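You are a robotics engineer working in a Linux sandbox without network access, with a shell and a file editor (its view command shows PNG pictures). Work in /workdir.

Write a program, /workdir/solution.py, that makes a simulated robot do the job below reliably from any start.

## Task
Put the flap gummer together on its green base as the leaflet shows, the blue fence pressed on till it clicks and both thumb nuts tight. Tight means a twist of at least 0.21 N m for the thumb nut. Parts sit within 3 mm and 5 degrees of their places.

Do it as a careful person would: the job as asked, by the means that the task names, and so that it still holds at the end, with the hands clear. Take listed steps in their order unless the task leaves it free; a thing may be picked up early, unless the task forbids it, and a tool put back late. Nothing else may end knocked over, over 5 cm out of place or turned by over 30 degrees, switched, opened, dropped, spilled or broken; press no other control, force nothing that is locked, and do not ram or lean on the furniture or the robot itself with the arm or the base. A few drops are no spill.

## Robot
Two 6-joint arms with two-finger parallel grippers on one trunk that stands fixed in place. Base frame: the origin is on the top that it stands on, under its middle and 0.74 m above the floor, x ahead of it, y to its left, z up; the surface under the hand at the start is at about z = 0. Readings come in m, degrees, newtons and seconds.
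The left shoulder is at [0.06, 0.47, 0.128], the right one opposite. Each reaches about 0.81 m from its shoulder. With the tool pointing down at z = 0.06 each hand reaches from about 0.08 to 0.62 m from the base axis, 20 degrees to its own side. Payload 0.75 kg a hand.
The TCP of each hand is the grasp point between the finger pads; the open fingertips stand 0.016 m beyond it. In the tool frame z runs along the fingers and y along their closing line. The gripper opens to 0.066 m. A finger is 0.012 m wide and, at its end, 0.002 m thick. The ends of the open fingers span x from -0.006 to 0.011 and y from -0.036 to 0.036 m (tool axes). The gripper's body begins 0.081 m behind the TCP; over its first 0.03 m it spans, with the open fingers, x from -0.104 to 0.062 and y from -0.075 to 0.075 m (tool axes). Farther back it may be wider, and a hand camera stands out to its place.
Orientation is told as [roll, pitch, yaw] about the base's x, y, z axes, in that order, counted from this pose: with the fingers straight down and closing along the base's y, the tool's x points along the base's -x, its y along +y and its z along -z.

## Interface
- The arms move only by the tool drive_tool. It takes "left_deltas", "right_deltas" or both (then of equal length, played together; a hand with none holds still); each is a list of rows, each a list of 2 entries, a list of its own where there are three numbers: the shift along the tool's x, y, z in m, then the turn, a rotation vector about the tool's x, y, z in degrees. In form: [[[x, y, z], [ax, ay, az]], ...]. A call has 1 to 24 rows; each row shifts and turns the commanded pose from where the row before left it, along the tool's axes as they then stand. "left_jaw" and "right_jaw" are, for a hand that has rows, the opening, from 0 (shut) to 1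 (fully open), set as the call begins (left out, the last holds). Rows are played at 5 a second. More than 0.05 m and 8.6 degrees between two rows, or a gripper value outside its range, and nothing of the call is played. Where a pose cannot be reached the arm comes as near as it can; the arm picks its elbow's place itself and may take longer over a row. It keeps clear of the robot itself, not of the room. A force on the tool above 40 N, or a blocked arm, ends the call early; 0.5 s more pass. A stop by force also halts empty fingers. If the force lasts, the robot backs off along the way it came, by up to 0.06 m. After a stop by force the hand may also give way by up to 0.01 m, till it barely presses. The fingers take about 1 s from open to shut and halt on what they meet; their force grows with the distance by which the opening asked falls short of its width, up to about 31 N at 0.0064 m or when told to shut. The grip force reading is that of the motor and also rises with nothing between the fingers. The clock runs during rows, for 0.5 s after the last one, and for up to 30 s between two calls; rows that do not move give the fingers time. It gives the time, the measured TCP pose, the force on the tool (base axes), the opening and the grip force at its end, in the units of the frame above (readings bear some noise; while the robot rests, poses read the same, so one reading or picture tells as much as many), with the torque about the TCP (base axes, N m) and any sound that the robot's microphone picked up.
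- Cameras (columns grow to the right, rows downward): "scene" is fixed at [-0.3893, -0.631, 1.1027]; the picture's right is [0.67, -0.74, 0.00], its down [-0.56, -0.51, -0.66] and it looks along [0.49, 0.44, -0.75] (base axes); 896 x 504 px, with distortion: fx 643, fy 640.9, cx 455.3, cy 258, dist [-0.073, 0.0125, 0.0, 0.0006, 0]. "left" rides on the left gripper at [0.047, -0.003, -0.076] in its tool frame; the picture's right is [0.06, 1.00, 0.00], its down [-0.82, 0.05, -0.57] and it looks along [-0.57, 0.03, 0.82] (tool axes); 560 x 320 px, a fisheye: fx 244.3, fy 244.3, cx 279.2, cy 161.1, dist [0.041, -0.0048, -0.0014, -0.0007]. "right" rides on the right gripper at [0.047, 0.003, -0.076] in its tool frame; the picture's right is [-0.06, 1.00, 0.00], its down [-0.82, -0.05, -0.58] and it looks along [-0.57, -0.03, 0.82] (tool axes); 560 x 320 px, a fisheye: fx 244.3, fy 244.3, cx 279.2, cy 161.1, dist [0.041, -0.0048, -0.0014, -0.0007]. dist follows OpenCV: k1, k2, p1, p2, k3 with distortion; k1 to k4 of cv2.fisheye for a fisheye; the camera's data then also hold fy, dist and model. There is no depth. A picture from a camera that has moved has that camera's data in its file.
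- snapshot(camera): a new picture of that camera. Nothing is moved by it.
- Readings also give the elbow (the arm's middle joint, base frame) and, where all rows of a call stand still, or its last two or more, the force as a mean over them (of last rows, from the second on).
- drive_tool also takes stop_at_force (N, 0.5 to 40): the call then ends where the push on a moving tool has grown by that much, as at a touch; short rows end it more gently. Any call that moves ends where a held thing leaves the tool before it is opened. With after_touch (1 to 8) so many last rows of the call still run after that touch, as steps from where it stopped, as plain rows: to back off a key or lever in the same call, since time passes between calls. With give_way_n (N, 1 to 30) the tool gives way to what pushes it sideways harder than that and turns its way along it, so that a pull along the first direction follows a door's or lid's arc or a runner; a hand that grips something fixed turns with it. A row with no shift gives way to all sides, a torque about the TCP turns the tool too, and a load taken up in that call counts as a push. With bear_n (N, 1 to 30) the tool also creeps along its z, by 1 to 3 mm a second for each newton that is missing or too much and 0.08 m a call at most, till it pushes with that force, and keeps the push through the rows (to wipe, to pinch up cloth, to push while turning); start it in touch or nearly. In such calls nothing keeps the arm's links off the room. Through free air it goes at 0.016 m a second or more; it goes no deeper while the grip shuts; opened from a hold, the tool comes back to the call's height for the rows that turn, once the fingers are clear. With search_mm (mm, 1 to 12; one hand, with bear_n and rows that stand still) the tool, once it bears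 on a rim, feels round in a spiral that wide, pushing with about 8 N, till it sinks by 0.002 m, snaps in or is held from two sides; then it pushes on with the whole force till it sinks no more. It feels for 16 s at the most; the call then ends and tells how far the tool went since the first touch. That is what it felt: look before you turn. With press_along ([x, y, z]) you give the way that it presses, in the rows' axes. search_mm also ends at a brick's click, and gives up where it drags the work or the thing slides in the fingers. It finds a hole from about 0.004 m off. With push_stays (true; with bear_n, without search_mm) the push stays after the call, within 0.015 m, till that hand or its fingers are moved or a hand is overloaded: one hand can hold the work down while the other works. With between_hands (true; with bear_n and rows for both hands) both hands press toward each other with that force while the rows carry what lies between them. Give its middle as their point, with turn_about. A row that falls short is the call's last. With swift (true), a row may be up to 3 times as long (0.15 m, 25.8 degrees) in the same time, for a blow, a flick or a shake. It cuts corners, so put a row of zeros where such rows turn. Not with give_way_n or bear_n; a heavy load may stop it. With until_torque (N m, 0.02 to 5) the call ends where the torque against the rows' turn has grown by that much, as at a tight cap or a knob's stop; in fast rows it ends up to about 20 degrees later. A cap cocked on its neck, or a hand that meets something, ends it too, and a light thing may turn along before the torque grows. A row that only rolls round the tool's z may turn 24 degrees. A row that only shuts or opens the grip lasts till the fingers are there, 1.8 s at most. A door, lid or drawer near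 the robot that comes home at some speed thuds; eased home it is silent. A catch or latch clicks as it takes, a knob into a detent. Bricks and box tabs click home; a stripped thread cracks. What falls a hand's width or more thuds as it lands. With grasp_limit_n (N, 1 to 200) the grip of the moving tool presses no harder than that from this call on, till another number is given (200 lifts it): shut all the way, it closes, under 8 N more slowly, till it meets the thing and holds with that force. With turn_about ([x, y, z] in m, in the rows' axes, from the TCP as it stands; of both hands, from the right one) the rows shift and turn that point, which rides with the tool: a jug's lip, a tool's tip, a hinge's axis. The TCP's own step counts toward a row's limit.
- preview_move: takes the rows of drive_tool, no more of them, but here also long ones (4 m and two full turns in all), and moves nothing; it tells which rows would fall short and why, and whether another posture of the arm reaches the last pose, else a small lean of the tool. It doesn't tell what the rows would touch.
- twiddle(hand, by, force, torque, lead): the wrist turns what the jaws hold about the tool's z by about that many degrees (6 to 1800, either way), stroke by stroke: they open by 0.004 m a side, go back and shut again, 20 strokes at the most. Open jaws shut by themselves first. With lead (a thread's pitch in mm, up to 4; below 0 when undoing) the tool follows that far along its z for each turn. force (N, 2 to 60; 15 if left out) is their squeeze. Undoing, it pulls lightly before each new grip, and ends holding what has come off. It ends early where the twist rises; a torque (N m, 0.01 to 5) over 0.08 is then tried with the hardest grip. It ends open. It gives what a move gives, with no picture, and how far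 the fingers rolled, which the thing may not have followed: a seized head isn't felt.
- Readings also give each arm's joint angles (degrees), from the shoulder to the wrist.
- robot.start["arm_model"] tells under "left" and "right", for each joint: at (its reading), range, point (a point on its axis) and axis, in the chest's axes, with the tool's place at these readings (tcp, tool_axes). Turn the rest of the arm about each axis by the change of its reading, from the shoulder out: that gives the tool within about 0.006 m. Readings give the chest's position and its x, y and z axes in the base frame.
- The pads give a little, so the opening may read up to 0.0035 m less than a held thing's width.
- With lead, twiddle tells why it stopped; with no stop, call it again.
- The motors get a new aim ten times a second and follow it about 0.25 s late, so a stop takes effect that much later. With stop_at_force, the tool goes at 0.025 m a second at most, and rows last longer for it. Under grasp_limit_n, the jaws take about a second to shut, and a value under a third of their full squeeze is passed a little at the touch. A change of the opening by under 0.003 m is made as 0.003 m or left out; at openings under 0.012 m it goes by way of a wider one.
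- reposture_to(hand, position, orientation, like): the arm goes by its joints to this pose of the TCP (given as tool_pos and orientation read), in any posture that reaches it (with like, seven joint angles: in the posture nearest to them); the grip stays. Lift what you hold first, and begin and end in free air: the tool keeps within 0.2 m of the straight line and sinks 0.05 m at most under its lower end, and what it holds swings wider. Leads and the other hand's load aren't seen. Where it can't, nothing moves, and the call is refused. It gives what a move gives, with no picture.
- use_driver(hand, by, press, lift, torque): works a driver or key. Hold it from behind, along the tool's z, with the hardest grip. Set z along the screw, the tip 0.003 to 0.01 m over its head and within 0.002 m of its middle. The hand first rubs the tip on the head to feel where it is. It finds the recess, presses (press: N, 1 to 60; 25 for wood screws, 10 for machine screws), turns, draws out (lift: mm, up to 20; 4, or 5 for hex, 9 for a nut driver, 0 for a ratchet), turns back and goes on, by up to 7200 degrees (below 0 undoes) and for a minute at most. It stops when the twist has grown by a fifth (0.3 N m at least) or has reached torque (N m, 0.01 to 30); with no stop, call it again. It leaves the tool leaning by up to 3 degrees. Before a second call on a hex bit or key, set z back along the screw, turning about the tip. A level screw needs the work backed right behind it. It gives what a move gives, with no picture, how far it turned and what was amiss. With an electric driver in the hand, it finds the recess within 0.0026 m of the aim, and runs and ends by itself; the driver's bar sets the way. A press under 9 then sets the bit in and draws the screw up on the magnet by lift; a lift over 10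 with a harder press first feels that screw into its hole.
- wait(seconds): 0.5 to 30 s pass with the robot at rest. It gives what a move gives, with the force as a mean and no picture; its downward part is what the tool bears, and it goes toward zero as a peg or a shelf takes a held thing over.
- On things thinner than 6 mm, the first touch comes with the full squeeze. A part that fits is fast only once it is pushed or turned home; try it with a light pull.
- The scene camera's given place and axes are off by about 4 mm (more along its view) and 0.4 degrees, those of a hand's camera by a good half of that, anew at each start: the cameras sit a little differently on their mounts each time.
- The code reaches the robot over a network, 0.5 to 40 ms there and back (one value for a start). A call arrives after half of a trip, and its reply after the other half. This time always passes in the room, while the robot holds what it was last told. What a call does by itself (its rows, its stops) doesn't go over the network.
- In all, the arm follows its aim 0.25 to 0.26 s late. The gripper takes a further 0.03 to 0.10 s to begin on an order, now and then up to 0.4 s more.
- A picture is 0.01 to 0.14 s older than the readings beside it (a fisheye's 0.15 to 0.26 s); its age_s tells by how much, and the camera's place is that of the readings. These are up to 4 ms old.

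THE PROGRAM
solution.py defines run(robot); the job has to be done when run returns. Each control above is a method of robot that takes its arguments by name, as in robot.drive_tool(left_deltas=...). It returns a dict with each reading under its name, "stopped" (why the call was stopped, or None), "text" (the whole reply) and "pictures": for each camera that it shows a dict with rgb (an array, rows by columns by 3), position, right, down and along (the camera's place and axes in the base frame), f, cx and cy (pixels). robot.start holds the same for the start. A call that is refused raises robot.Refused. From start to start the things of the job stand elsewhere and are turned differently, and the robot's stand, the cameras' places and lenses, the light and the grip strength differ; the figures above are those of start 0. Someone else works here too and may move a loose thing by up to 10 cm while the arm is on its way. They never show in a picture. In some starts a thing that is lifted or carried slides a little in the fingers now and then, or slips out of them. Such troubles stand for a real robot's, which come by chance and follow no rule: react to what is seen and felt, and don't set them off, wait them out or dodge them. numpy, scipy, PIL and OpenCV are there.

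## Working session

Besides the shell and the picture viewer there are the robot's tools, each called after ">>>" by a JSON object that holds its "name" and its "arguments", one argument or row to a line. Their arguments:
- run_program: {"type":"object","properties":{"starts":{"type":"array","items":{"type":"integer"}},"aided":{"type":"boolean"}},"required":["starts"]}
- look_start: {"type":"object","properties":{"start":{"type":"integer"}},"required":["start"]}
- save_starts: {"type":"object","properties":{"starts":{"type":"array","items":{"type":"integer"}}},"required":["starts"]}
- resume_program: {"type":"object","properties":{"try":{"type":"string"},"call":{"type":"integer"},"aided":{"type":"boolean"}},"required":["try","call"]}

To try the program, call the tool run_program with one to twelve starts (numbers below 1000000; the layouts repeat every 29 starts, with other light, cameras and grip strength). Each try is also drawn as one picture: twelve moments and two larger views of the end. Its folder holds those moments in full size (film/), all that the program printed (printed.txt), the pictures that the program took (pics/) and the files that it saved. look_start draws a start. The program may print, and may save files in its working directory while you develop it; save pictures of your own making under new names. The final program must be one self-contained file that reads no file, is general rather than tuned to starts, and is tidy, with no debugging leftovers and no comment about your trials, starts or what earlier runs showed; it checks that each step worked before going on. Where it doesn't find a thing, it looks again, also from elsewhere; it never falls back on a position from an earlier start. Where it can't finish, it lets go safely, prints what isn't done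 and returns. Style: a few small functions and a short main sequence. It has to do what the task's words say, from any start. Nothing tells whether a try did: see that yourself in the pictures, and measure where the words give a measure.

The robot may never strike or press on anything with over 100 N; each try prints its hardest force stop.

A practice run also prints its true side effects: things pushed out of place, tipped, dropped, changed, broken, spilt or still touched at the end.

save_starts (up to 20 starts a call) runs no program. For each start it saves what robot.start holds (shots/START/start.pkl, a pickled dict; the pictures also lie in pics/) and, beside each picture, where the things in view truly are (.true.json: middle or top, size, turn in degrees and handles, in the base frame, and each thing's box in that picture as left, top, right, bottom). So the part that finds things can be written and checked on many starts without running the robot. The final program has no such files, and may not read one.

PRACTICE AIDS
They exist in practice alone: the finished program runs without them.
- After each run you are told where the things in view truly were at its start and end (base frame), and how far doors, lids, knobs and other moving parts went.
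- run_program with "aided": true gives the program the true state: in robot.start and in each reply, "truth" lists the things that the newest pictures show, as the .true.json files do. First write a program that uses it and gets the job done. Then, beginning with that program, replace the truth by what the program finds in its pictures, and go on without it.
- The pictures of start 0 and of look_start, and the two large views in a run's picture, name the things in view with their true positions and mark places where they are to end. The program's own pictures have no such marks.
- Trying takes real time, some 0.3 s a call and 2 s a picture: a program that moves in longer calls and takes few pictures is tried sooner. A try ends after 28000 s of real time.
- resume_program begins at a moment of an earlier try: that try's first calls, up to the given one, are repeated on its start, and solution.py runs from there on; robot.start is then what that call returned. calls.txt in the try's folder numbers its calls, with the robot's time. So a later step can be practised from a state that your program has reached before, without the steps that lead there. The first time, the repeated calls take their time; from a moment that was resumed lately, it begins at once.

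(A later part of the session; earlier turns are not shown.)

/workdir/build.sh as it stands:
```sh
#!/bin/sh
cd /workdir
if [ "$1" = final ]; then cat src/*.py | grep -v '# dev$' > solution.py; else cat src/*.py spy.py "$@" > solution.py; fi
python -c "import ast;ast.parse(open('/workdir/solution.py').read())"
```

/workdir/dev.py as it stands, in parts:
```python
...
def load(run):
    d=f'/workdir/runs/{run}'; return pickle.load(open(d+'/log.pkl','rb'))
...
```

```bash
cd /workdir; cat src/d_arm.py; cat spy.py
```

```text
# ---------------------------------------------------------------- arms

STILL = [[0, 0, 0], [0, 0, 0]]
LIMITS = {'left': np.array([[-75.7, -40, 20, -85, 15, -168], [64.7, 79, 160, 85, 123, 168]]) * DEG,
          'right': np.array([[-64.7, -40, 20, -85, 15, -168], [75.7, 79, 160, 85, 123, 168]]) * DEG}
LEVERS = np.array([0.45, 0.45, 0.3, 0.2, 0.2, 0.14])


def hand_balls():
    """Balls that fill the shut hand, with some room to spare round its body: x, y, z, radius and the finger's side."""
    balls = [(x, y, -84, 19, 0) for x in (-7, 7) for y in np.linspace(-63, 63, 8)]
    balls += [(x, y, -101, 18, 0) for x in (-68, -83, -98) for y in (-11, 11)]
    balls += [(52, 0, -82, 15, 0), (40, 0, -98, 22, 0), (-5, 0, -114, 42, 0), (-85, 0, -122, 36, 0)]
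    balls += [(0, 0, z, 42, 0) for z in (-150, -185, -220)]
    for z in (14.5, 11, 6, 0, -8, -18, -30, -43, -58):
        t = min((16 - z) / 61, 1.1)
        r = max(0.4 + 11 * t, 1.2)
        balls += [(x, s * (4 * t + r), z, r, s) for x in np.linspace(r - 4 - 16 * t, 10 + 16 * t - r, 3) for s in BOTH]
    return np.array(balls) * [MM, MM, MM, MM, 1]


HAND = hand_balls()


def about(axis, angles):
    """Rotation matrices about the y (1) or z (2) axis."""
    R = np.zeros(np.shape(angles) + (3, 3))
    i, j = (axis + 1) % 3, (axis + 2) % 3
    R[..., axis, axis] = 1
    R[..., i, i] = R[..., j, j] = np.cos(angles)
    R[..., j, i] = np.sin(angles)
    R[..., i, j] = -R[..., j, i]
    return R


class Linkage:
    """An arm's geometry. Its six angles: swivel, upper arm from upright, elbow, forearm roll, wrist, hand roll."""

    def __init__(self, start, side):
        model = start['arm_model'][side]
        chain = np.array([model['point'][1], model['point'][3], model['point'][5], model['tcp']])
        self.shoulder = chain[0] + start['chest position']
        self.upper, self.fore, self.hand = norm(np.diff(chain, axis=0), axis=1)

    def joints(self, q):
        """Elbow, wrist and the forearm's axes."""
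        swivel = about(2, q[..., 0])
        forearm = swivel @ about(1, q[..., 1] + q[..., 2])
        elbow = self.shoulder + self.upper * (swivel @ about(1, q[..., 1]))[..., 2]
        return elbow, elbow + self.fore * forearm[..., 2], forearm

    def forward(self, q):
        _, wrist, forearm = self.joints(q)
        T = np.tile(np.eye(4), q.shape[:-1] + (1, 1))
        T[..., :3, :3] = forearm @ about(2, q[..., 3]) @ about(1, q[..., 4]) @ about(2, q[..., 5])
        T[..., :3, 3] = wrist + self.hand * T[..., :3, 2]
        return T

    def inverse(self, T):
        """Angles for tool poses; out of reach, the elbow comes out straight."""
        x, y, z = np.moveaxis(T[..., :3, 3] - self.hand * T[..., :3, 2] - self.shoulder, -1, 0)
        a, b = self.upper, self.fore
        elbow = np.arccos(np.clip((x * x + y * y + z * z - a * a - b * b) / (2 * a * b), -1, 1))
        upper = np.arctan2(np.hypot(x, y), z) - np.arctan2(b * np.sin(elbow), a + b * np.cos(elbow))
        swivel = np.arctan2(y, x)
        M = (about(2, swivel) @ about(1, upper + elbow)).swapaxes(-1, -2) @ T[..., :3, :3]
        return np.stack([swivel, upper, elbow, np.arctan2(M[..., 1, 2], M[..., 0, 2]),
                         np.arccos(np.clip(M[..., 2, 2], -1, 1)), np.arctan2(M[..., 2, 1], -M[..., 2, 0])], -1)

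    def clearance(self, q, width, things, load=np.zeros((0, 3)), most=0.04):
        """The least gap to some things in each posture, for the arm and the points of a load in its hand."""
        tool, (elbow, wrist, _) = self.forward(q), self.joints(q)
        hand = np.vstack([HAND, np.pad(load, ((0, 0), (0, 2)))])
        local = hand[:, :3] + np.multiply.outer(width, np.outer(hand[:, 4], [0, 0.5, 0]))
        corner = self.shoulder + (about(2, q[:, 0]) @ about(1, q[:, 1] - 0.2))[..., 2] * 0.3
        links = [corner, *(elbow + (wrist - elbow) * t for t in np.linspace(0, 0.85, 6))]
        balls = np.concatenate([local @ tool[:, :3, :3].swapaxes(1, 2) + tool[:, None, :3, 3], np.stack(links, 1)], 1)
        return clearance(balls, np.r_[hand[:, 3], [0.055] * len(links)], things, most)


def camera_pose(picture):
    u, _, v = np.linalg.svd(np.array([picture['right'], picture['down'], picture['along']]).T)
    T = pose(picture['position'])
    T[:3, :3] = u @ v
    return T


class Arm(Linkage):
    """One arm. The motors' angles are in read; q and tool are what they truly stand for."""

    def __init__(self, robot, side):
        super().__init__(robot.start, side)
        self.robot, self.side = robot, side
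        self.offsets, self.sightings, self.postures, self.setbacks = np.zeros(7), [], [], []
        self.take(robot.start)
        self.command, self.adrift, self.learned = self.read, True, np.zeros((2, 6))
        self.part = self.held = self.grip = self.span = None
        self.sounds, self.haven = [], self.q
        picture = robot.start['pictures'][side]
        self.mount = inv(self.tool) @ camera_pose(picture)
        view = View(picture, self.mount)
        fingers = fit_pose(view, [(finger_shape(self.width), np.eye(4))], spread(3, 0.12))
        self.mount = inv(fingers.pose) @ self.mount
        self.window = View(picture, self.mount, [(finger_shape(self.width), np.eye(4))])
        self.openness = np.minimum(cv2.distanceTransform(np.pad(self.window.clear, 1).astype(np.uint8), cv2.DIST_L2, 3) / 25, 1)

    def take(self, reply):
        turn = Rotation.from_euler('xyz', reply[self.side + '_orientation'], degrees=True).as_rotvec()
        self.read = self.inverse(pose(reply[self.side + '_tool_pos'], turn) @ DOWN)
        self.push, self.twist = reply[self.side + '_contact_force'][2], reply[self.side + '_wrist_torque'][2]
        self.width, self.reply = reply[self.side + '_width'], reply

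    def error(self, q, offsets=None):
        """How far the joints are from their readings: a constant part, and a sag that grows with the reach."""
        offsets = self.offsets if offsets is None else offsets
        error = q * 0 + offsets[:6]
        error[..., 1] += offsets[6] * (np.sin(q[..., 1]) - 0.4)
        return error

    @property
    def q(self):
        return self.read + self.error(self.read)

    @property
    def tool(self):
        return self.forward(self.q)

    def room(self, q):
        """How far each joint is from the end of its range."""
        read, (low, high) = q - self.error(q), LIMITS[self.side]
        return np.minimum(read - low, high - read)

    def allows(self, q):
        return self.room(q).min(-1) > 0

    def setback(self, what):
        """A trouble for which the present posture may be to blame, so that others are preferred from now on."""
        self.setbacks.append(self.q)
        return Trouble(what)

    def call(self, control, **arguments):
        """Use one of the robot's controls; gives why it stopped short, if it did."""
        try:
            self.take(getattr(self.robot, control)(**arguments))
        except self.robot.Refused as refusal:
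            raise Trouble(f'{control} was refused: {refusal}')
        self.sounds.append(self.reply.get('heard') or '')
        return self.reply['stopped'] or next((text for name, text in self.reply.items() if 'out of reach' in name), None)

    def drive(self, rows, **options):
        why = self.call('drive_tool', **{self.side + '_deltas': rows}, **options)
        if why or 'bear_n' in options:
            self.reset()
        return why

    def reset(self):
        """Set the motors' aim anew to where the arm stands: a stop or a search leaves it at some unknown place."""
        down = np.clip((self.inverse(raised(self.tool, -2 * MM)) - self.q) / (0.05 * DEG), -1, 1)
        self.command, self.adrift = self.read + self.lead(self.q, down * np.clip(0.3 + self.push / 10, 0, 1)), True
        aim = self.forward(self.command)
        turn = Rotation.from_matrix((aim @ DOWN)[:3, :3]).as_euler('xyz', degrees=True)
        with suppress(Trouble):
            self.adrift = bool(self.call('reposture_to', hand=self.side, position=aim[:3, 3].tolist(),
                                         orientation=turn.tolist(), like=self.reply[self.side + '_joint angles']))

    def heard(self, sound):
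        return any(sound in text for text in self.sounds)

    def rows(self, aims):
        """Rows for drive_tool that lead the motors by the joints through some angles."""
        path = [self.command]
        for aim in aims:
            line = self.forward(np.linspace(path[-1], aim, 21))
            d = vector(inv(line[:-1]) @ line[1:]) * 20
            count = max(norm(d[:, :3], axis=1).max() / 0.042, norm(d[:, 3:], axis=1).max() / (8.2 * DEG))
            path += list(np.linspace(path[-1], aim, int(count) + 2)[1:])
        poses = self.forward(np.array(path))
        return [[d[:3].tolist(), (d[3:] / DEG).tolist()] for d in (vector(inv(a) @ b) for a, b in zip(poses, poses[1:]))]

    def play(self, aims=(), hold=0, jaw=None, **options):
        """Aim the motors at these angles in turn, then stand for some rows."""
        rows = self.rows(aims) + [STILL] * hold
        if jaw is not None:
            options[self.side + '_jaw'] = float(min(jaw / 0.066, 1))
        for first in range(0, len(rows), 24):
            if why := self.drive(rows[first:first + 24], **options):
                raise (Trouble if 'held thing' in why else self.setback)(f'the {self.side} arm stopped: {why}')
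        self.command = aims[-1] if len(aims) else self.command
        if abs(self.command - self.read).max() > 6 * DEG:
            self.reset()
            raise self.setback(f'the {self.side} arm did not get where it was sent')

    def lead(self, q, way):
        """How far a motor's aim has to be ahead of its joint: against the load, and against friction on its way."""
        upper, fore = np.sin(q[..., 1, None]), np.sin(q[..., 1, None] + q[..., 2, None])
        load = [0, 0.49, 0.12, 0, 0, 0] - upper * [0, 0.95, 0, 0, 0, 0] - fore * [0, 1.08, 0.77, 0, 0, 0]
        friction = [0.24, 0.4, 0.48, 0.12, 0.17, 0.28] + abs(upper) * [0, 0.53, 0, 0, 0, 0]
        return load * DEG + self.learned[0] + way * np.maximum(friction * DEG + self.learned[1], 0)

    def steer(self, postures, learn=False, **options):
        """Take the joints through some postures; in free air, learn from how short of the last one they end."""
        q = np.vstack([self.q, *postures])
        way = np.clip(np.diff(q, axis=0) * len(postures) / (0.05 * DEG), -1, 1)
        self.play(q[1:] - self.error(q[1:]) + self.lead(q[1:], way), **options)
        short = np.clip(q[-1] - self.q, -0.4 * DEG, 0.4 * DEG)
        if learn and not self.adrift:
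            self.learned = np.clip(self.learned + 0.15 * np.array([short, short * way[-1]]), -0.5 * DEG, 0.5 * DEG)

    def glide(self, T, pace=8 * MM, learn=True, **options):
        """Go gently and straight to a pose."""
        d = vector(inv(self.tool) @ T)
        count = int(max(norm(d[:3]), norm(d[3:]) * 0.15) / pace) + 1
        q = self.inverse(np.array([self.tool @ step(d * k) for k in np.linspace(0, 1, count + 1)]))
        if (self.room(q[-1]) < np.array([-0.6, -2, -7, -20, -2, -6]) * DEG).any() or abs(np.diff(q, axis=0)).max() > 1:
            raise self.setback(f'the {self.side} arm does not reach')
        self.steer(q[1:], learn, **options)

    def trim(self, goal, held, tolerance):
        """Turn the wrist's joints, which move finest, till a dip would bring a held frame to a goal."""
        for _ in range(5):
            q, change = self.q, np.zeros(6)
            for _ in range(2):
                frames = self.forward(q + change + np.eye(7, 6, -1) * 1e-4) @ held
                misses = vector(inv(goal) @ frames)[:, [0, 1, 2, 5]] * [1, 1, 1, 0.06]
                slopes = (misses[1:] - misses[0]).T / 1e-4 * [0, 1, 0, 1, 1, 1]
                change -= np.linalg.solve(slopes.T @ slopes + np.eye(6) * 1e-4, slopes.T @ misses[0])
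            change[1] = 0
            say('      trim', (change / DEG).round(2), (slopes @ change / MM).round(1))  # dev
            if norm((slopes @ change)[[0, 1, 3]]) < tolerance:
                break
            self.steer([q + np.clip(change, -2 * DEG, 2 * DEG)], learn=True, hold=1)

    def dip(self, depth, learn=False):
        """Lower the hand by the upper arm alone, which adds no error to the side."""
        turn = depth / norm(self.tool[:2, 3] - self.shoulder[:2]) * np.eye(6)[1]
        self.steer(np.linspace(self.q, self.q + turn, int(abs(depth) / (4 * MM)) + 2)[1:], learn)

    def roll(self, angle, pace, **options):
        """Roll the hand to an angle, pace degrees a row; gives why it stopped short, if it did."""
        turn = (angle - self.command[5]) / DEG
        count = int(abs(turn) / pace) + 1
        self.command = np.r_[self.command[:5], angle]
        return self.drive([[[0, 0, 0], [0, 0, turn / count]]] * count + [STILL], **options)

    def bear(self, force, rows, **options):
        """Press straight down, going as far as that takes it."""
        below = self.inverse(raised(self.tool, -0.02))
        way = unit(apply(inv(self.forward(self.read)), self.forward(below - self.error(below))[:3, 3]))
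        self.drive([STILL] * rows, bear_n=force, press_along=way.tolist(), **options)
        say('      bear', force, options, brief(self.reply, self.side), 'ADRIFT' * self.adrift)  # dev

    def look(self):
        picture = self.robot.snapshot(camera=self.side)['pictures'][self.side]
        return View(picture, self.tool @ self.mount, [(finger_shape(self.width), self.tool)])

    def note(self, fit):
        """Keep a sighting of the base, in place of any from much the same posture."""
        slopes = vector(inv(fit.pose) @ self.forward(self.q + np.eye(6) * 1e-4) @ inv(self.tool) @ fit.pose).T / 1e-4
        noise = inv(fit.information + np.eye(6) * 100) + slopes @ slopes.T * (0.2 * DEG) ** 2 + np.eye(6) * 1e-7
        self.sightings = [s for s in self.sightings if abs(s[0] - self.read).max() > 0.1]
        self.sightings.append((self.read, inv(self.tool) @ fit.pose, inv(np.linalg.cholesky(noise))))

    def misses(self, offsets, base):
        """How badly offsets and a pose of the base explain the sightings, in standard deviations."""
        prior = offsets / np.array([1.5, 1.5, 1.5, 2.5, 2.5, 2.5, 1]) / DEG
        if not self.sightings:
            return prior
        read, seen, weight = map(np.array, zip(*self.sightings))
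        misses = np.einsum('nij,nj->ni', weight, vector(inv(self.forward(read + self.error(read, offsets)) @ seen) @ base))
        return np.r_[prior, (misses / (1 + (misses ** 2).sum(1, keepdims=True) / 30) ** 0.25).ravel()]


def calibrate(arms, base):
    """Fit both arms' joint offsets and the base's place to all sightings of the base; gives that place."""
    def misses(x):
        return np.concatenate([arm.misses(own, flat(x[0], x[1], 0, x[2])) for arm, own in zip(arms, x[3:].reshape(2, -1))])

    x = least_squares(misses, np.r_[base[:2, 3], heading(base), arms[0].offsets, arms[1].offsets], x_scale=0.01, max_nfev=10).x
    arms[0].offsets, arms[1].offsets = x[3:].reshape(2, -1)
    return flat(x[0], x[1], 0, x[2])

# ---- development only: logs every call
import os as _os, resource as _res, pickle as _pickle, time as _time, traceback as _tb, io as _io, zlib as _zlib, base64 as _b64
np.set_printoptions(suppress=True, linewidth=200)
SPY = None
STATE = None
CHECK = {}
def say(*items):
    out = []
    for it in items:
        if isinstance(it, np.ndarray) and it.shape == (4, 4):
            v = vector(it); out.append('[%.1f %.1f %.1f | %.1f %.1f %.1f]' % (*(v[:3] / MM), *(v[3:] / DEG)))
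        else: out.append(str(it))
    print('%4d' % (len(SPY.log) + SPY.first if SPY else 0), *out)
def brief(r, side):
    extra = {k: v for k, v in r.items() if v is not None and not k.startswith(('chest', 'left', 'right')) and k not in ('text', 't', 'truth', 'pictures')}
    return 'F %s %s' % (r[side + '_contact_force'], extra or '')
STEPS = [*((fill, seat) for seat in LEAFLET), *((tighten, seat) for seat in LEAFLET if seat.kind is NUT)]
def checkpoint(bench, seat, work):
    if SPY is None: return
    r = bench.room
    CHECK[STEPS.index((work, seat))] = dict(call=len(SPY.log) + SPY.first, base=bench.base, lost={k.name: v for k, v in bench.lost.items()},
        parts=[(p.kind.name, p.pose, LEAFLET.index(p.seat) if p.seat else None) for p in bench.parts],
        arms=[{k: getattr(a, k).copy() if hasattr(getattr(a, k), 'copy') else getattr(a, k) for k in ('offsets', 'sightings', 'command', 'adrift', 'learned', 'mount', 'read', 'width')} for a in bench.arms],
        bare=np.packbits(r.bare), known=np.packbits(r.known), corner=r.corner, sheets=[t.pose for t in r.leaflets])
def restore(robot, st, start):
    robot.start = dict(start, **{k: v for k, v in robot.start.items() if k not in ('pictures', 'arm_model')})
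    now = robot.start; robot.start = start
    b = Bench(robot); robot.start = now; r = b.room
    b.base, b.headroom = st['base'], 0.035
    KN = {k.name: k for k in KINDS}
    for name, T, seat in st['parts']:
        b.parts.append(Part(KN[name], T)); b.parts[-1].seat = None if seat is None else LEAFLET[seat]; b.parts[-1].stray = False
    for a, d in zip(b.arms, st['arms']):
        a.take(now); a.__dict__.update(d)
    n = r.bare.size
    r.bare = np.unpackbits(st['bare'])[:n].reshape(r.bare.shape) > 0; r.known = np.unpackbits(st['known'])[:n].reshape(r.bare.shape) > 0
    r.corner = st['corner']; r.erase([])
    walls = Shape(box(0, 1000, -3000, 1000, -1000, 2000, 'table'), box(-3000, 1000, 0, 1000, -1000, 2000, 'table'))
    r.leaflets = [Thing(STAND, T) for T in st['sheets']]
    r.things = [*r.robot, Thing(walls, flat(*r.corner)), *r.leaflets]
    return b
class Spy:
    def __init__(s, robot):
        s.robot, s.start, s.Refused, s.log, s.first = robot, robot.start, robot.Refused, [], 0
    def keep(s, entry):
        s.log.append(None)
        with open('/tmp/spy_%d.part' % _os.getpid(), 'ab') as f: _pickle.dump(entry, f)
    def __getattr__(s, name):
        def call(**kw):
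            try:
                r = getattr(s.robot, name)(**kw)
            except s.Refused as e:
                s.keep((name, kw, 'refused: %s' % e)); print('REFUSED', name, e); raise
            s.keep((name, kw, r))
            if r.get('stopped') or any('sound' in k or 'heard' in k for k in r): say('!!', name, brief(r, kw.get('hand') or ('left' if 'left_deltas' in kw else 'right')))
            return r
        return call
FITS = []
_fit_pose = fit_pose
def fit_pose(view, bodies, doubt, around=(), coarse=True):
    fit = _fit_pose(view, bodies, doubt, around, coarse)
    if SPY is not None and view.fisheye:
        import sys
        names = {id(k.shape): k.name for k in (*KINDS, BASE)}; names.update({id(k.shape): 'tipped%d' % i for i, k in enumerate(TIPPED)})
        pack = lambda bs: [(names.get(id(s)), T) for s, T in bs]
        f = sys._getframe(1); who = [f.f_code.co_name, f.f_back.f_code.co_name]
        FITS.append(dict(n=getattr(view, 'n', 0), who=who, camera=view.pose, tool=view.hiding[0][1] if view.hiding else None, bodies=pack(bodies), around=pack(around), doubt=doubt, coarse=coarse, pose=fit.pose, share=fit.share, count=fit.count))
    return fit
_look = Arm.look
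def _look2(self):
    v = _look(self); v.n = len(SPY.log) if SPY else 0
    return v
Arm.look = _look2
_run = run
def run(robot):
    global SPY
    SPY = Spy(robot); start = robot.start
    try:
        if STATE:
            st, start, first, last = _pickle.loads(_zlib.decompress(_b64.b64decode(STATE))); SPY.first = st['call']
            resumed(restore(SPY, st, start), first, last)
        else:
            _run(SPY)
    except Exception:
        print(_tb.format_exc())
    finally:
        print(' ' * 1500 + 'cpu', round(_time.process_time()), 'calls', len(SPY.log), 'peak MB', _res.getrusage(_res.RUSAGE_SELF).ru_maxrss // 1024)
        with open('/tmp/spy_%d.part' % _os.getpid(), 'rb') as f: SPY.log = [_pickle.load(f) for _ in SPY.log]
        _os.remove('/tmp/spy_%d.part' % _os.getpid())
        _pickle.dump((start, SPY.log), open('log.pkl', 'wb')); _pickle.dump(CHECK, open('check.pkl', 'wb')); _pickle.dump(FITS, open('fits.pkl', 'wb'))
def resumed(bench, first, last):
    for work, seat in STEPS[first:last]:
        insist(bench, work, seat)
    stand_back(bench)
```

```bash
cd /workdir; cat src/h_handling.py
```

```text
# ---------------------------------------------------------------- handling

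def holds(arm):
    return arm.part is not None and -5 * MM < arm.width - arm.span < 3 * MM


def pinched(held, grip):
    """The pose in the hand nearest to held that the fingers allow: they centre a part and turn it square to them."""
    return step(vector(held @ grip) * [1, 0, 1, 0, 1, 0]) @ inv(grip)


def follow(bench, arm, part, planned, fitter):
    """Look at a lying part and bring its pose up to date. A poor fit will do if it only bears out the last one."""
    kind, view, around = part.kind, arm.look(), bench.bodies(part.middle, part)
    for slide in (3, 8):
        fit = fitter(view, kind, part.pose, around, slide, slide, 0.7 + 2 * kind.rolls)
        say('   follow %.2f %.2f %d' % (fit.share, fit.colour, fit.count), inv(part.pose) @ fit.pose)  # dev
        shows = fit.share > 0.35 if alike(part.pose, fit.pose, 3, 4) else fit.share > 0.55 and fit.colour > 0.2
        if shows and fit.count > 20 and fit.ends > 0.12:
            part.pose = level(kind, fit.pose)
            if alike(planned, part.pose, 16, 10):
                return
            raise Trouble(f'the {kind.name} has been moved')
    bench.forget(part)
    raise arm.setback(f'the {kind.name} is not where it was')


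def check_attitude(bench, view, part):
    """See from close by which way up a part lies."""
    fits = {kind: recognise(bench, view, kind, part.pose, part) for kind in (*part.kind.upright.attitudes, part.kind)}
    kind = max(fits, key=lambda kind: fits[kind].quality + 0.1 * (kind is part.kind))
    say('   attitudes', [round(float(fit.quality), 2) for fit in fits.values()])  # dev
    if kind is not part.kind:
        bench.parts[bench.parts.index(part)] = Part(kind, level(kind, fits[kind].pose))
        raise Trouble(f'the {kind.name} lies another way up')


def lift(bench, arm):
    """Raise the hand till it is free, with its part drawn out from behind any leaflet and off any post."""
    rise = LIFT
    if arm.part:
        dots = apply(arm.tool @ arm.held, arm.part.shape.dots)
        for leaflet in bench.room.leaflets:
            behind, along, _ = apply(inv(leaflet.pose), dots).T
            overlap = np.max((STAND.high[1] + 0.025 - abs(along)) * (behind > 5 * MM))
            if overlap > 0.015:
                say('   from behind the leaflet', overlap)  # dev
                out = raised(arm.tool, 0.015)
                arm.glide(out, learn=False)
                arm.glide(pose(leaflet.pose[:3, 1] * np.sign(along.mean()) * overlap) @ out, learn=False)
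        if clearance(dots[None], 0, [Thing(POSTS, bench.base)])[0] < 0:
            rise = max(POSTS.high[2] + 0.015 - dots[:, 2].min(), LIFT)
    arm.glide(raised(arm.tool, rise), pace=12 * MM, learn=False, hold=1)


def pick(bench, move):
    arm, part, kind = move.arm, move.part, move.part.kind
    planned, turn, arm.grip, arm.span = part.pose, kind.turns[move.turn], kind.grips[move.grip], kind.widths[move.grip]
    bench.travel(arm, arm.inverse(raised(part.pose @ turn @ arm.grip, LIFT)), jaw=opening(arm.span))
    if part.stray:
        check_attitude(bench, arm.look(), part)
    follow(bench, arm, part, planned, fit_either_way)
    way = arm.inverse(np.array([raised(part.pose @ turn @ arm.grip, height) for height in (0, LIFT)]))
    if arm.clearance(way, arm.width, bench.room.things).min() < -5 * MM:
        raise Trouble(f'there is no room to take the {kind.name} that way')
    for height in (24 * MM, 5 * MM):
        arm.glide(raised(part.pose @ turn @ arm.grip, height), pace=7 * MM, hold=1)
        follow(bench, arm, part, planned, fit_part)
    grasp = part.pose @ turn @ arm.grip
    upright = inv(grasp) @ flat(*grasp[:3, 3])
    arm.trim(grasp @ upright, upright, 1.2 * MM)
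    for _ in range(3):
        if abs(arm.tool[2, 3] - grasp[2, 3]) > 1.2 * MM:
            arm.dip(arm.tool[2, 3] - grasp[2, 3], learn=True)
    say('   grasp miss', inv(arm.tool) @ grasp)  # dev
    arm.play(hold=2, jaw=0)
    arm.part, arm.held = part, pinched(inv(arm.tool) @ part.pose @ turn, arm.grip)
    say('   width %.1f' % (arm.width / MM), arm.held @ arm.grip)  # dev
    if not holds(arm):
        raise arm.setback(f'the fingers missed the {kind.name}')
    lift(bench, arm)
    check_hold(bench, arm, arm.look(), 1.5)


def check_hold(bench, arm, view, doubt=0.6):
    """See how the part sits in the fingers; it may have slid."""
    if not holds(arm):
        raise Trouble(f'the {arm.part.kind.name} has slipped out')
    held = pinched(arm.held, arm.grip)
    body, around = [(arm.part.shape, arm.tool @ held)], bench.bodies(arm.tool[:3, 3])
    fit = fit_pose(view, body, seen_from(held, spread([doubt, 0.3, doubt], [0.3, doubt, 0.3])), around, coarse=False)
    say('   held %.2f %d' % (fit.share, fit.count), inv(arm.tool) @ fit.pose @ arm.grip)  # dev
    if fit.share < 0.75:
        wide = fit_pose(view, body, seen_from(held, spread([4, 0.4, 4], [0.4, 6, 0.4])), around)
        if wide.share > max(fit.share + 0.2, 0.55) and wide.count > 1.3 * fit.count:
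            say('   held WIDE %.2f %d' % (wide.share, wide.count), inv(arm.tool) @ wide.pose @ arm.grip)  # dev
            fit = wide
    arm.held = inv(arm.tool) @ fit.pose


def withdraw(arm, opening, rise):
    """Open the fingers and draw them straight up."""
    start = arm.tool
    arm.play(hold=2, jaw=opening)
    say('   opened', inv(start) @ arm.tool, arm.reply[arm.side + '_grasp_force'])  # dev
    arm.glide(raised(start, 0.02), pace=5 * MM, learn=False)
    arm.glide(raised(start, rise), pace=15 * MM, learn=False, hold=1)


def release(arm, rise):
    """Ease off, let go and draw back. Gives the part."""
    arm.steer([arm.q])
    part, arm.part = arm.part, None
    part.pose = level(part.kind, arm.tool @ arm.held)
    withdraw(arm, arm.span + (6 if part.kind.rolls else 9) * MM, rise)
    return part


def height(arm, goal):
    """How high the held part is over a goal."""
    return (arm.tool @ arm.held - goal)[2, 3]


def lower(arm, goal, force):
    """Take the held part straight down toward a goal, till it bears on something."""
    aim = height(arm, goal)
    while arm.push < force and aim > -10 * MM:
        aim = max(aim - 12 * MM, min(aim - 2.5 * MM, -1 * MM))
        arm.glide(raised(goal @ inv(arm.held), aim), pace=4.5 * MM, learn=False)
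        say('   lowered %.0f' % (aim / MM), inv(goal) @ arm.tool @ arm.held, brief(arm.reply, arm.side))  # dev


def put_down(bench, arm, goal):
    bench.travel(arm, arm.inverse(raised(goal @ inv(arm.held), LIFT)))
    check_hold(bench, arm, arm.look())
    arm.glide(raised(goal @ inv(arm.held), 10 * MM))
    lower(arm, raised(goal, 1.5 * MM), 5)
    part = release(arm, LIFT)
    if goal[2, 2] < 0.99 or isinstance(part.kind, Askew):
        bench.forget(part)


def rake(bench, move):
    """Set the fingertips down behind a part and push it along; it has to be looked for afterwards."""
    arm, part, shift = move.arm, move.part, move.goal @ inv(move.part.pose)
    bench.travel(arm, arm.inverse(raised(move.rake, LIFT)), jaw=0.7 * part.kind.face[1])
    arm.glide(raised(move.rake, 12 * MM), hold=1)
    arm.held = inv(move.rake) @ part.pose
    lower(arm, part.pose, 4)
    start = raised(arm.tool, 2 * MM)
    say('   rake from', inv(move.rake) @ arm.tool, brief(arm.reply, arm.side))  # dev
    part.pose = move.goal
    bench.forget(part)
    arm.glide(start, learn=False)
    arm.glide(shift @ start, pace=5 * MM, learn=False)
    say('   raked', inv(shift @ start) @ arm.tool, brief(arm.reply, arm.side))  # dev
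    arm.glide(pose(-8 * MM * unit(shift[:3, 3])) @ raised(arm.tool, 5 * MM), learn=False)
    lift(bench, arm)


def view_of_base(bench, arm, view, base, around):
    fit = fit_base(bench, view, base, seen_from(inv(arm.tool) @ base, spread(2, 0.25)), around)
    say('   base %.2f %d' % (fit.share, fit.count), inv(base) @ fit.pose)  # dev
    return fit


def sight(bench, arm, base):
    """See the held part and the base in one picture. Gives the base's pose as seen from there."""
    view = arm.look()
    check_hold(bench, arm, view)
    fit = view_of_base(bench, arm, view, base, [(arm.part.shape, arm.tool @ arm.held)])
    if fit.share < 0.45:
        raise arm.setback('the base does not show as it should')
    return fit.pose


def line_up(bench, arm, entry, base):
    """Bring the held part just over the pose entry on the base; gives the base's pose as seen from there."""
    above = 5 * MM
    for _ in range(5):
        base = sight(bench, arm, base)
        miss = vector(inv(base @ entry) @ arm.tool @ arm.held)
        say('  over entry', step(miss))  # dev
        if 1.5 * MM < miss[2] < 9 * MM and norm(miss[:2]) < 4 * MM and norm(miss[3:5]) < 1.6 * DEG:
            break
        above += 3 * MM * (miss[2] < 1.5 * MM)
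        arm.glide(raised(base @ entry @ inv(arm.held), max(above, 0.15 * miss[2])), pace=6 * MM, hold=1)
    arm.trim(base @ entry, arm.held, 0.9 * MM)
    return base


def slide_home(arm, goal):
    """Slide the held part down its guides, feeling for the way where it catches. Gives whether it got there."""
    felt = 0
    for catches in range(7):
        lower(arm, goal, 7)
        if norm((arm.tool @ arm.held - goal)[:2, 3]) > (3 if arm.part.kind is NUT else 7) * MM:
            raise arm.setback(f'the {arm.part.kind.name} has slid off its guides')
        if height(arm, goal) < (1.3, 2.0, 3.0)[min(felt, 2)] * MM:
            return True
        felt += height(arm, goal) < 4 * MM
        if catches % 3 < 2:
            arm.bear(6, 4, search_mm=3 + catches % 3)
        else:
            aside = flat(yaw=2.4 * catches)[:3, 0] * 1.5 * MM
            arm.glide(pose(aside) @ raised(goal @ inv(arm.held), height(arm, goal) + 4 * MM), learn=False)
            arm.dip(7 * MM)
        say('  caught', catches, inv(goal) @ arm.tool @ arm.held, brief(arm.reply, arm.side))  # dev
    return False


def click_home(arm, goal):
    """Push the fence down its pins till it clicks; where the board tips outward under it, push back. Gives whether it did."""
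    arm.sounds.clear()
    back = 0
    for depth in np.arange(0, 19, 2.5) * MM:
        _, aside, above = (inv(goal) @ arm.tool @ arm.held)[:3, 3]
        if arm.heard('snap') or arm.push > (19 if above < 3.5 * MM else 6) or abs(aside) > 4 * MM:
            break
        back = np.clip(back + aside + 0.3 * MM, 0.7 * MM, 3 * MM)
        arm.glide(goal @ flat(0, -back, -depth) @ inv(arm.held), pace=0.03, learn=False, hold=1)
        say('   pushed %.0f' % (depth / MM), inv(goal) @ arm.tool @ arm.held, brief(arm.reply, arm.side))  # dev
    pressed = arm.push > 19
    arm.steer([arm.q], hold=1)
    if pressed and arm.part.stray and not arm.heard('snap'):
        raise arm.part.overturned()
    return arm.heard('snap')


def engage(bench, arm, seat, place):
    """Set the held part on its guides and slide it down them. Gives the base's pose as last seen."""
    base, entry = bench.base, raised(place, seat.entry)
    for _ in range(3):
        base = line_up(bench, arm, entry, base)
        arm.dip(height(arm, base @ entry) + min(6 * MM, seat.entry - seat.stop))
        say('  dipped', inv(base @ entry) @ arm.tool @ arm.held, brief(arm.reply, arm.side))  # dev
        if (click_home if seat.kind is FENCE else slide_home)(arm, base @ seat.aim @ place):
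            return base
        arm.glide(raised(base @ entry @ inv(arm.held), 20 * MM), pace=5 * MM, learn=False, hold=1)
    raise arm.setback(f'the {seat.kind.name} does not go onto its guides')


def centre(bench, arm, seat, base):
    """Shift a seated roller along its bearings till its collars are out of the way of what goes on top."""
    arm.steer([arm.q], hold=1)
    base = sight(bench, arm, base)
    say('  centre from', inv(base @ seat.pose) @ arm.tool @ arm.held)  # dev
    arm.trim(base @ seat.pose, arm.held, 0.5 * MM)
    say('  centred', inv(base @ seat.pose) @ arm.tool @ arm.held)  # dev


def inspect(bench, arm, part, seat):
    """Look at a part that was let go on its seat, and bring its pose up to date. Gives whether it sits right."""
    view, place = arm.look(), raised(seat.pose, seat.stop * (seat.kind is NUT))
    base = view_of_base(bench, arm, view, bench.base, [(part.shape, bench.base @ place)])
    fit = fit_either_way(view, part.kind, base.pose @ place, bench.built(base.pose), 2, 2, 2)
    miss = vector(inv(base.pose @ place) @ fit.pose)
    say('  check base %.2f part %.2f %.2f %d' % (base.share, fit.share, fit.colour, fit.count), step(miss))  # dev
    if fit.share > 0.5:
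        part.pose = bench.base @ inv(base.pose) @ fit.pose
        if part.kind is NUT and part.stray and miss[2] < -4 * MM:
            part.pose = bench.base @ seat.pose
            raise part.overturned()
    if base.share > 0.7:
        arm.note(base)
        bench.base = calibrate(bench.arms, bench.base)
    down = miss[2] < (1.2 if part.kind is PAN else 3) * MM and abs(miss[4]) < 3.5 * DEG
    return fit.share * fit.colour ** 0.5 > 0.3 and alike(base.pose @ place, fit.pose, 2.4, 20) and down


def insert(bench, move):
    arm, seat = move.arm, move.seat
    bench.travel(arm, arm.inverse(raised(move.goal @ inv(arm.held), seat.hover)))
    base = engage(bench, arm, seat, inv(bench.base) @ move.goal)
    if seat.kind.rolls:
        centre(bench, arm, seat, base)
    release(arm, seat.hover)
    for _ in range(3):
        if inspect(bench, arm, move.part, seat):
            move.part.seat = seat
            return
        arm.glide(raised(arm.tool, 0.02), hold=1, jaw=0.066)
    raise Trouble(f'the {seat.kind.name} does not sit right')


def fill(bench, seat):
    """Carry the next part on the way to filling a seat. Gives whether it is filled."""
    for kind, near in [*bench.lost.items(), (seat.kind, bench.base[:3, 3])]:
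        if missing(bench, kind) and (kind in bench.lost or not bench.loose(kind)):
            search(bench, kind, near)
            bench.lost.pop(kind, None)
    move = next_move(bench, seat)
    say(f'MOVE {move.part.kind.name}{"*" * (move.part.kind is not move.part.kind.upright)} {move.arm.side} score {move.score:.1f} {"seat" if move.seat else "relay" if move.rake is None else "rake"} grip', (move.part.kind.grips[move.grip] if move.rake is None else inv(move.part.pose) @ move.rake) @ DOWN, 'from', move.part.pose, 'to', move.goal)  # dev
    if move.rake is not None:
        rake(bench, move)
    elif move.seat:
        pick(bench, move)
        insert(bench, move)
    else:
        pick(bench, move)
        put_down(bench, move.arm, move.goal)
    return bench.filled(seat)


# ---------------------------------------------------------------- thumb nuts

STROKE = 140 * DEG
ROUND_NUT = NUT.widths[0] + 12 * MM


def take_nut(bench, arm, seat, rise, heights=(0,)):
    """Bring the open fingers round a nut on its stud, by way of some heights, and shut them. Gives how high it stands."""
    for above in heights:
        view = arm.look()
        base = view_of_base(bench, arm, view, bench.base, []).pose
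        fit = fit_pose(view, [(NUT.shape, base @ raised(seat.pose, rise))], spread([0.6, 0.6, 3], 0.3), bench.built(base, seat))
        rise = (inv(base @ seat.pose) @ fit.pose)[2, 3]
        aim = raised(flat(*fit.pose[:3, 3], heading(arm.tool @ DOWN)), above + 0.5 * MM) @ NUT.grips[0]
        say('   nut %.2f' % fit.share, inv(base @ seat.pose) @ fit.pose, 'aim', inv(arm.tool) @ aim)  # dev
        if fit.share < 0.4:
            raise Trouble('the thumb nut does not show on its stud')
        if norm(aim[:3, 3] - arm.tool[:3, 3]) > 1.6 * MM:
            arm.glide(aim, pace=6 * MM, hold=1)
    arm.play(hold=1, jaw=0)
    if abs(arm.width - NUT.widths[0]) > 5 * MM:
        raise Trouble('the fingers missed the thumb nut')
    return rise


def pull_up(arm, idle):
    """Turn the nut on in small steps while it takes more twist, which counts beyond the wrist's friction idle.

    Gives whether it resists, and whether it is tight. Fingers that slip on it creep round it, and can do no more.
    """
    start, twists, most = arm.tool[:2, 3], [0], 0
    for steps in range(12):
        arm.roll(arm.command[5] + 4 * DEG, 5)
        twists.append(arm.twist - idle)
        most, slipping = max(most, np.mean(twists[-2:])), norm(arm.tool[:2, 3] - start) > 3 * MM
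        if most > 0.33 or slipping or (steps > 3 and most < 0.1):
            break
    say('  twists', np.round(twists[1:], 2), 'idle %.2f' % idle, 'w', arm.width, 'slip' * bool(slipping), arm.reply[arm.side + '_grasp_force'])  # dev
    return most > 0.1, most > (0.25 if slipping else 0.33)


def run_down(bench, arm, seat, rise):
    """Spin a nut down its thread, stroke by stroke, till it bears."""
    for _ in range(12):
        snug = arm.roll(STROKE, 13, until_torque=0.12)
        say('  stroke', (arm.read[5] / DEG).round(), arm.twist, arm.width, bool(snug))  # dev
        if snug or arm.width < NUT.widths[0] - 3 * MM:
            break
        arm.play(hold=1, jaw=ROUND_NUT)
        arm.roll(-STROKE, 23)
        rise = take_nut(bench, arm, seat, rise)


def tighten(bench, seat):
    """Take hold of a nut on its stud and pull it up, or first run it down. Gives whether it is tight."""
    tools = bench.base @ seat.pose @ NUT.turns @ NUT.grips[0]
    arm = max(bench.arms, key=lambda arm: ease(arm, tools, LIFT, ROUND_NUT, bench.room.things).max())
    bench.travel(arm, np.r_[arm.inverse(raised(tools[0], 0.05))[:5], -STROKE - 20 * DEG], jaw=ROUND_NUT)
    say(f'MOVE tighten nut {arm.side} score 0 turn')  # dev
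    idle = []
    for angle in np.linspace(-STROKE - 15 * DEG, -STROKE, 4):
        arm.roll(angle, 6)
        idle.append(arm.twist)
    rise = take_nut(bench, arm, seat, seat.stop / 2, (0.018, 0, 0))
    snug, tight = pull_up(arm, np.mean(idle))
    if not snug:
        run_down(bench, arm, seat, rise)
    withdraw(arm, ROUND_NUT, LIFT)
    if tight and rise > 3.5 * MM:
        raise Trouble('the thumb nut is stuck short of the tie bar')
    return tight


# ---------------------------------------------------------------- the job

def recover(bench):
    """After some trouble: raise the hands, and lay down what is still held."""
    for arm in bench.arms:
        if arm.part and not holds(arm):
            arm.part.pose = arm.tool @ arm.held
            bench.forget(arm.part)
            arm.part = None
        if not arm.part:
            arm.play(hold=2, jaw=max(arm.width + 8 * MM, 0.03))
        if arm.tool[2, 3] < 0.19:
            try:
                lift(bench, arm)
            except Trouble:
                arm.steer(np.linspace(arm.q, arm.haven, 9)[1:])
        if arm.part:
            things = bench.obstacles()
            spots, scores = free_spots(bench, arm.part.kind, things, True)
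            scores = scores + ease(arm, spots @ inv(arm.held), LIFT, opening(arm.span), things)
            put_down(bench, arm, spots[scores.argmax()])


def insist(bench, work, seat):
    """Repeat some work on a seat till it is done, recovering from each trouble."""
    checkpoint(bench, seat, work)  # dev
    troubles, calm = 0, True
    for _ in range(24):
        try:
            if not calm:
                recover(bench)
            calm = True
            if work(bench, seat):
                return
        except (Trouble, ValueError) as trouble:
            print(trouble)
            troubles, calm = troubles + 1, False
            if troubles == 6:
                break
    raise Trouble(f'giving up on the {seat.kind.name}')


def stand_back(bench):
    """Leave the hands empty and clear of the work."""
    for _ in range(3):
        try:
            recover(bench)
            for arm in bench.arms:
                bench.park(arm)
            return
        except (Trouble, ValueError) as trouble:
            print(trouble)


def run(robot):
    bench = Bench(robot)
    steps = [*((fill, seat) for seat in LEAFLET), *((tighten, seat) for seat in LEAFLET if seat.kind is NUT)]
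    try:
        find_base(bench)
        survey(bench)
        say('base', bench.base)  # dev
        for arm in bench.arms: say('offsets', (arm.offsets / DEG).round(1))  # dev
        for part in bench.parts: say(part.kind.name, part.pose)  # dev
        while steps:
            insist(bench, *steps[0])
            steps.pop(0)
    except Trouble as trouble:
        print(f'{trouble}; not done:', ', '.join(f'{work.__name__} {seat.kind.name}' for work, seat in steps))
    stand_back(bench)
```

```bash
cd /workdir; ./build.sh; python - <<'E'
import cv2,glob,numpy as np,json
fs=sorted(glob.glob('runs/055_start162/pics/*_left.png'))[-12:]
ims=[]
for f in fs:
    im=cv2.rotate(cv2.imread(f),cv2.ROTATE_180); j=json.load(open(f[:-3]+'json'))
    cv2.putText(im,f.split('/')[-1][:3]+' '+str(np.round(j.get('position',j.get('pos',[0])),2)),(5,20),0,.6,(0,0,255),2); ims.append(im)
cv2.imwrite('/tmp/m.png',np.vstack([np.hstack(ims[i:i+3]) for i in range(0,12,3)]))
E
```

```text
(no output)
```

View /tmp/m.png

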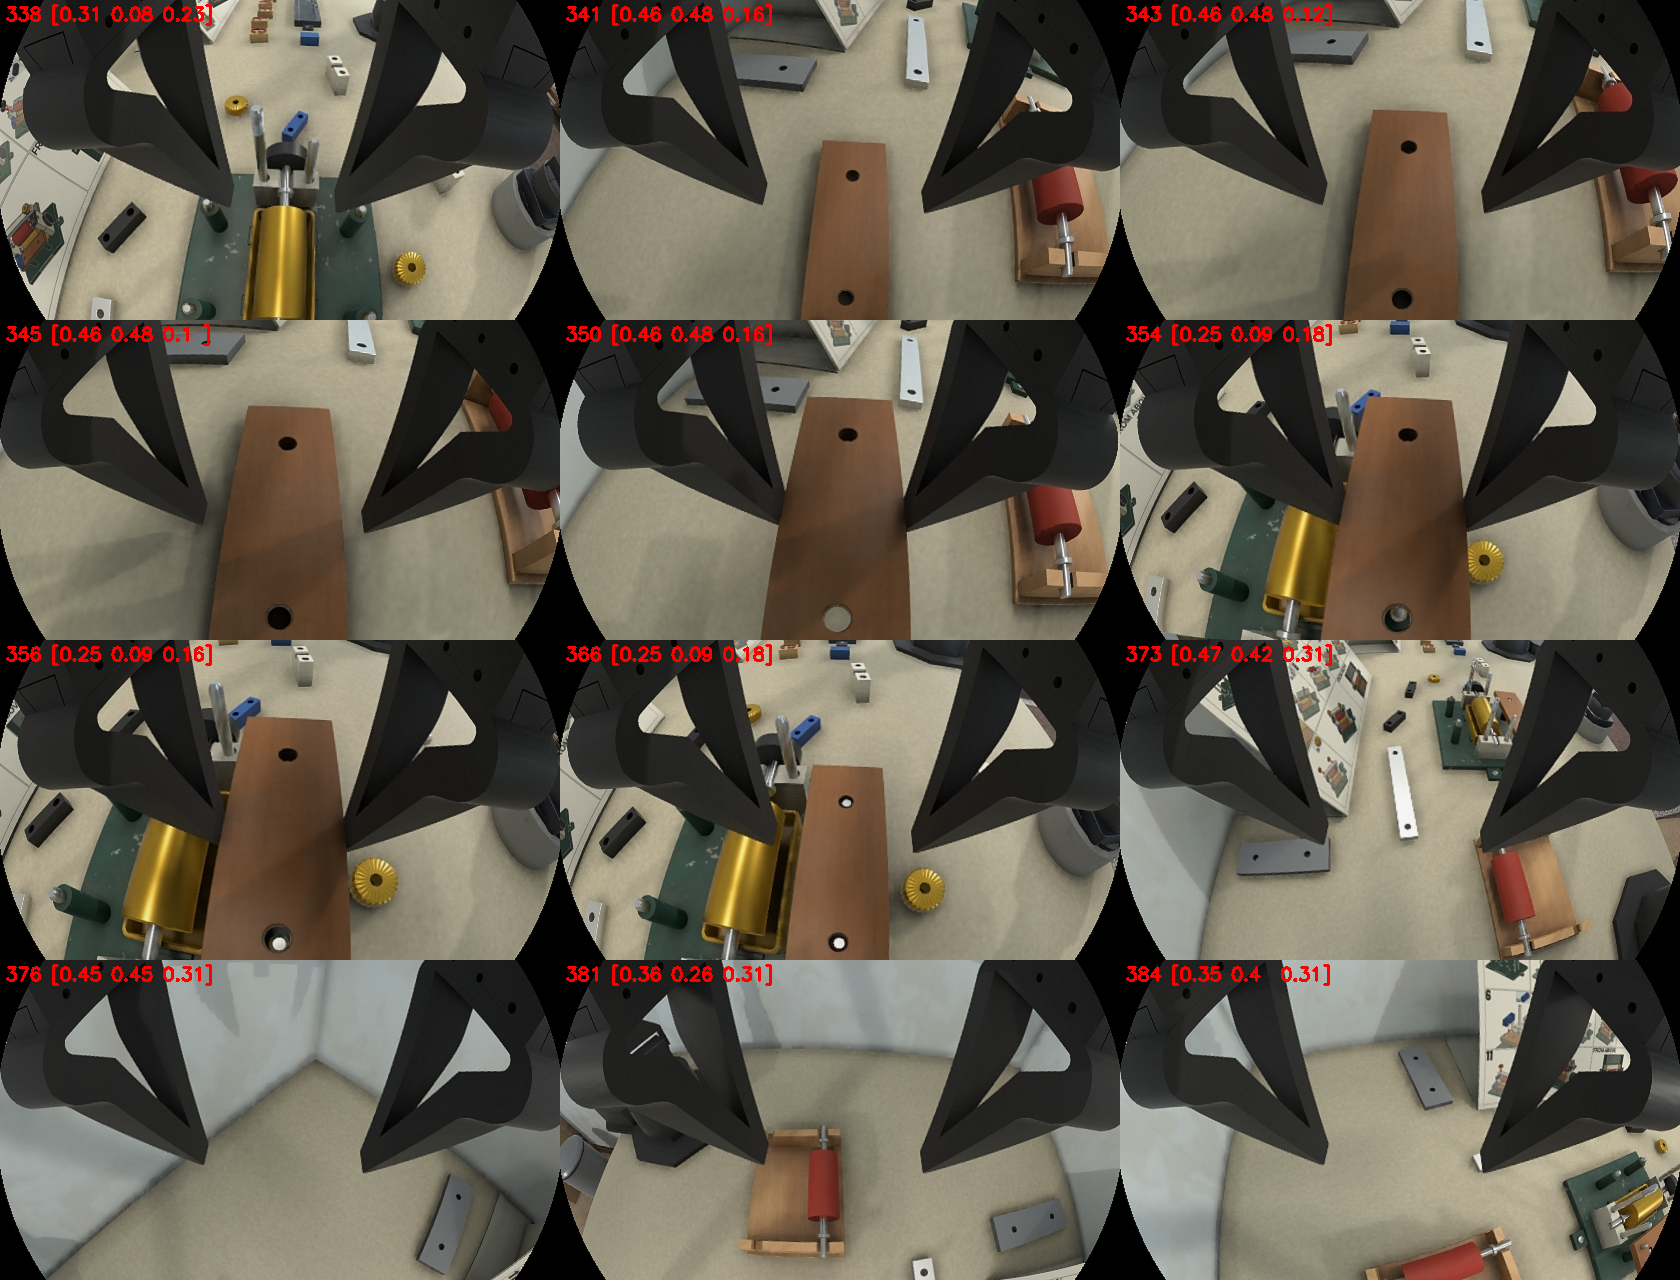

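>>> {"name": "run_program", "arguments": {
  "starts": [162],
  "aided": true
}}

```text
start 162: the program ran to its end; ended at 479 s after 288 calls; force stops 0; side effects: none; picture: runs/056_start162/film.png
truly, at the start (base frame, m): paste pan middle [0.112, 0.141, 0.011], turned 101.0 degrees; bearing block middle [0.365, 0.206, 0.018], turned 167.0 degrees; bearing block middle [0.241, -0.227, 0.018], turned -170.0 degrees; bearing block middle [0.129, -0.064, 0.018], turned 16.0 degrees; bearing block middle [0.336, -0.24, 0.018], turned 40.0 degrees; gumming roller middle [0.526, 0.209, 0.019], turned 75.0 degrees; rubber roller middle [0.338, 0.358, 0.03], turned -84.0 degrees; feed board middle [0.475, 0.441, 0.01], turned -74.0 degrees; delivery board middle [0.635, 0.309, 0.005], turned -173.0 degrees; bearing cap middle [0.481, 0.025, 0.008], turned 148.0 degrees; bearing cap middle [0.445, -0.101, 0.008], turned -12.0 degrees; tie bar middle [0.462, 0.19, 0.005], turned 98.0 degrees; paper fence middle [0.303, -0.122, 0.008], turned -27.0 degrees; thumb nut middle [0.383, -0.159, 0.008], turned 20.0 degrees; thumb nut middle [0.193, 0.049, 0.008], turned -118.0 degrees; roller rest middle [0.301, 0.355, 0.018], turned -84.0 degrees
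truly, at the end (base frame, m): paste pan middle [0.312, 0.049, 0.023], turned -90.0 degrees; bearing block middle [0.313, 0.122, 0.03], turned -90.0 degrees; bearing block middle [0.241, -0.227, 0.018], turned -170.0 degrees; bearing block middle [0.129, -0.064, 0.018], turned 16.0 degrees; bearing block middle [0.312, -0.022, 0.03], turned -90.0 degrees; gumming roller middle [0.526, 0.209, 0.019], turned 75.0 degrees; rubber roller middle [0.338, 0.358, 0.03], turned -84.0 degrees; feed board middle [0.475, 0.441, 0.01], turned -74.0 degrees; delivery board middle [0.635, 0.309, 0.005], turned -173.0 degrees; bearing cap middle [0.481, 0.025, 0.008], turned 148.0 degrees; bearing cap middle [0.445, -0.101, 0.008], turned -12.0 degrees; tie bar middle [0.462, 0.19, 0.005], turned 98.0 degrees; paper fence middle [0.303, -0.122, 0.008], turned -27.0 degrees; thumb nut middle [0.383, -0.159, 0.008], turned 20.0 degrees; thumb nut middle [0.193, 0.049, 0.008], turned -118.0 degrees; letter g block middle [0.377, -0.375, 0.012], turned -83.0 degrees
248    borne out 0.72 [-5.3 -1.4 0.4 | -0.3 3.3 -2.5]
no hand can take the gumming roller
 253    seems 0 0.71 [529.9 202.4 18.1 | -0.4 0.6 75.1]
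 256    borne out 0.77 [0.7 2.0 0.0 | 0.4 -0.7 0.0]
no hand can take the gumming roller
 261    seems 0 0.69 [530.5 203.5 18.1 | -0.3 0.4 74.3]
 264    borne out 0.63 [2.3 2.3 0.0 | -0.0 -2.8 2.5]
no hand can take the gumming roller
 272    seems 0 0.64 [528.6 204.0 18.1 | -0.1 0.1 75.3]
 275    borne out 0.66 [0.1 -0.5 0.0 | 0.2 1.3 -0.3]
no hand can take the gumming roller
 283    seems 0 0.71 [526.6 205.5 18.1 | -0.9 1.1 76.0]
 286    borne out 0.73 [-1.5 -3.8 -0.0 | 0.1 -0.7 -0.2]
no hand can take the gumming roller
giving up on the gumming roller; not done: fill gumming roller, fill feed board, fill delivery board, fill paper fence, fill bearing block, fill bearing block, fill rubber roller, fill bearing cap, fill bearing cap, fill tie bar, fill thumb nut, fill thumb nut, tighten thumb nut, tighten thumb nut
                                                                                                                                                                                                                                                                                                                                                                                                                                                                                                                                                                                                                                                                                                                                                                                                                                                                                                                                                                                                                                                                                                                                                                                                                                                                                                                                                                                                                                                                                                                                                            cpu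 79 calls 288 peak MB 396
```

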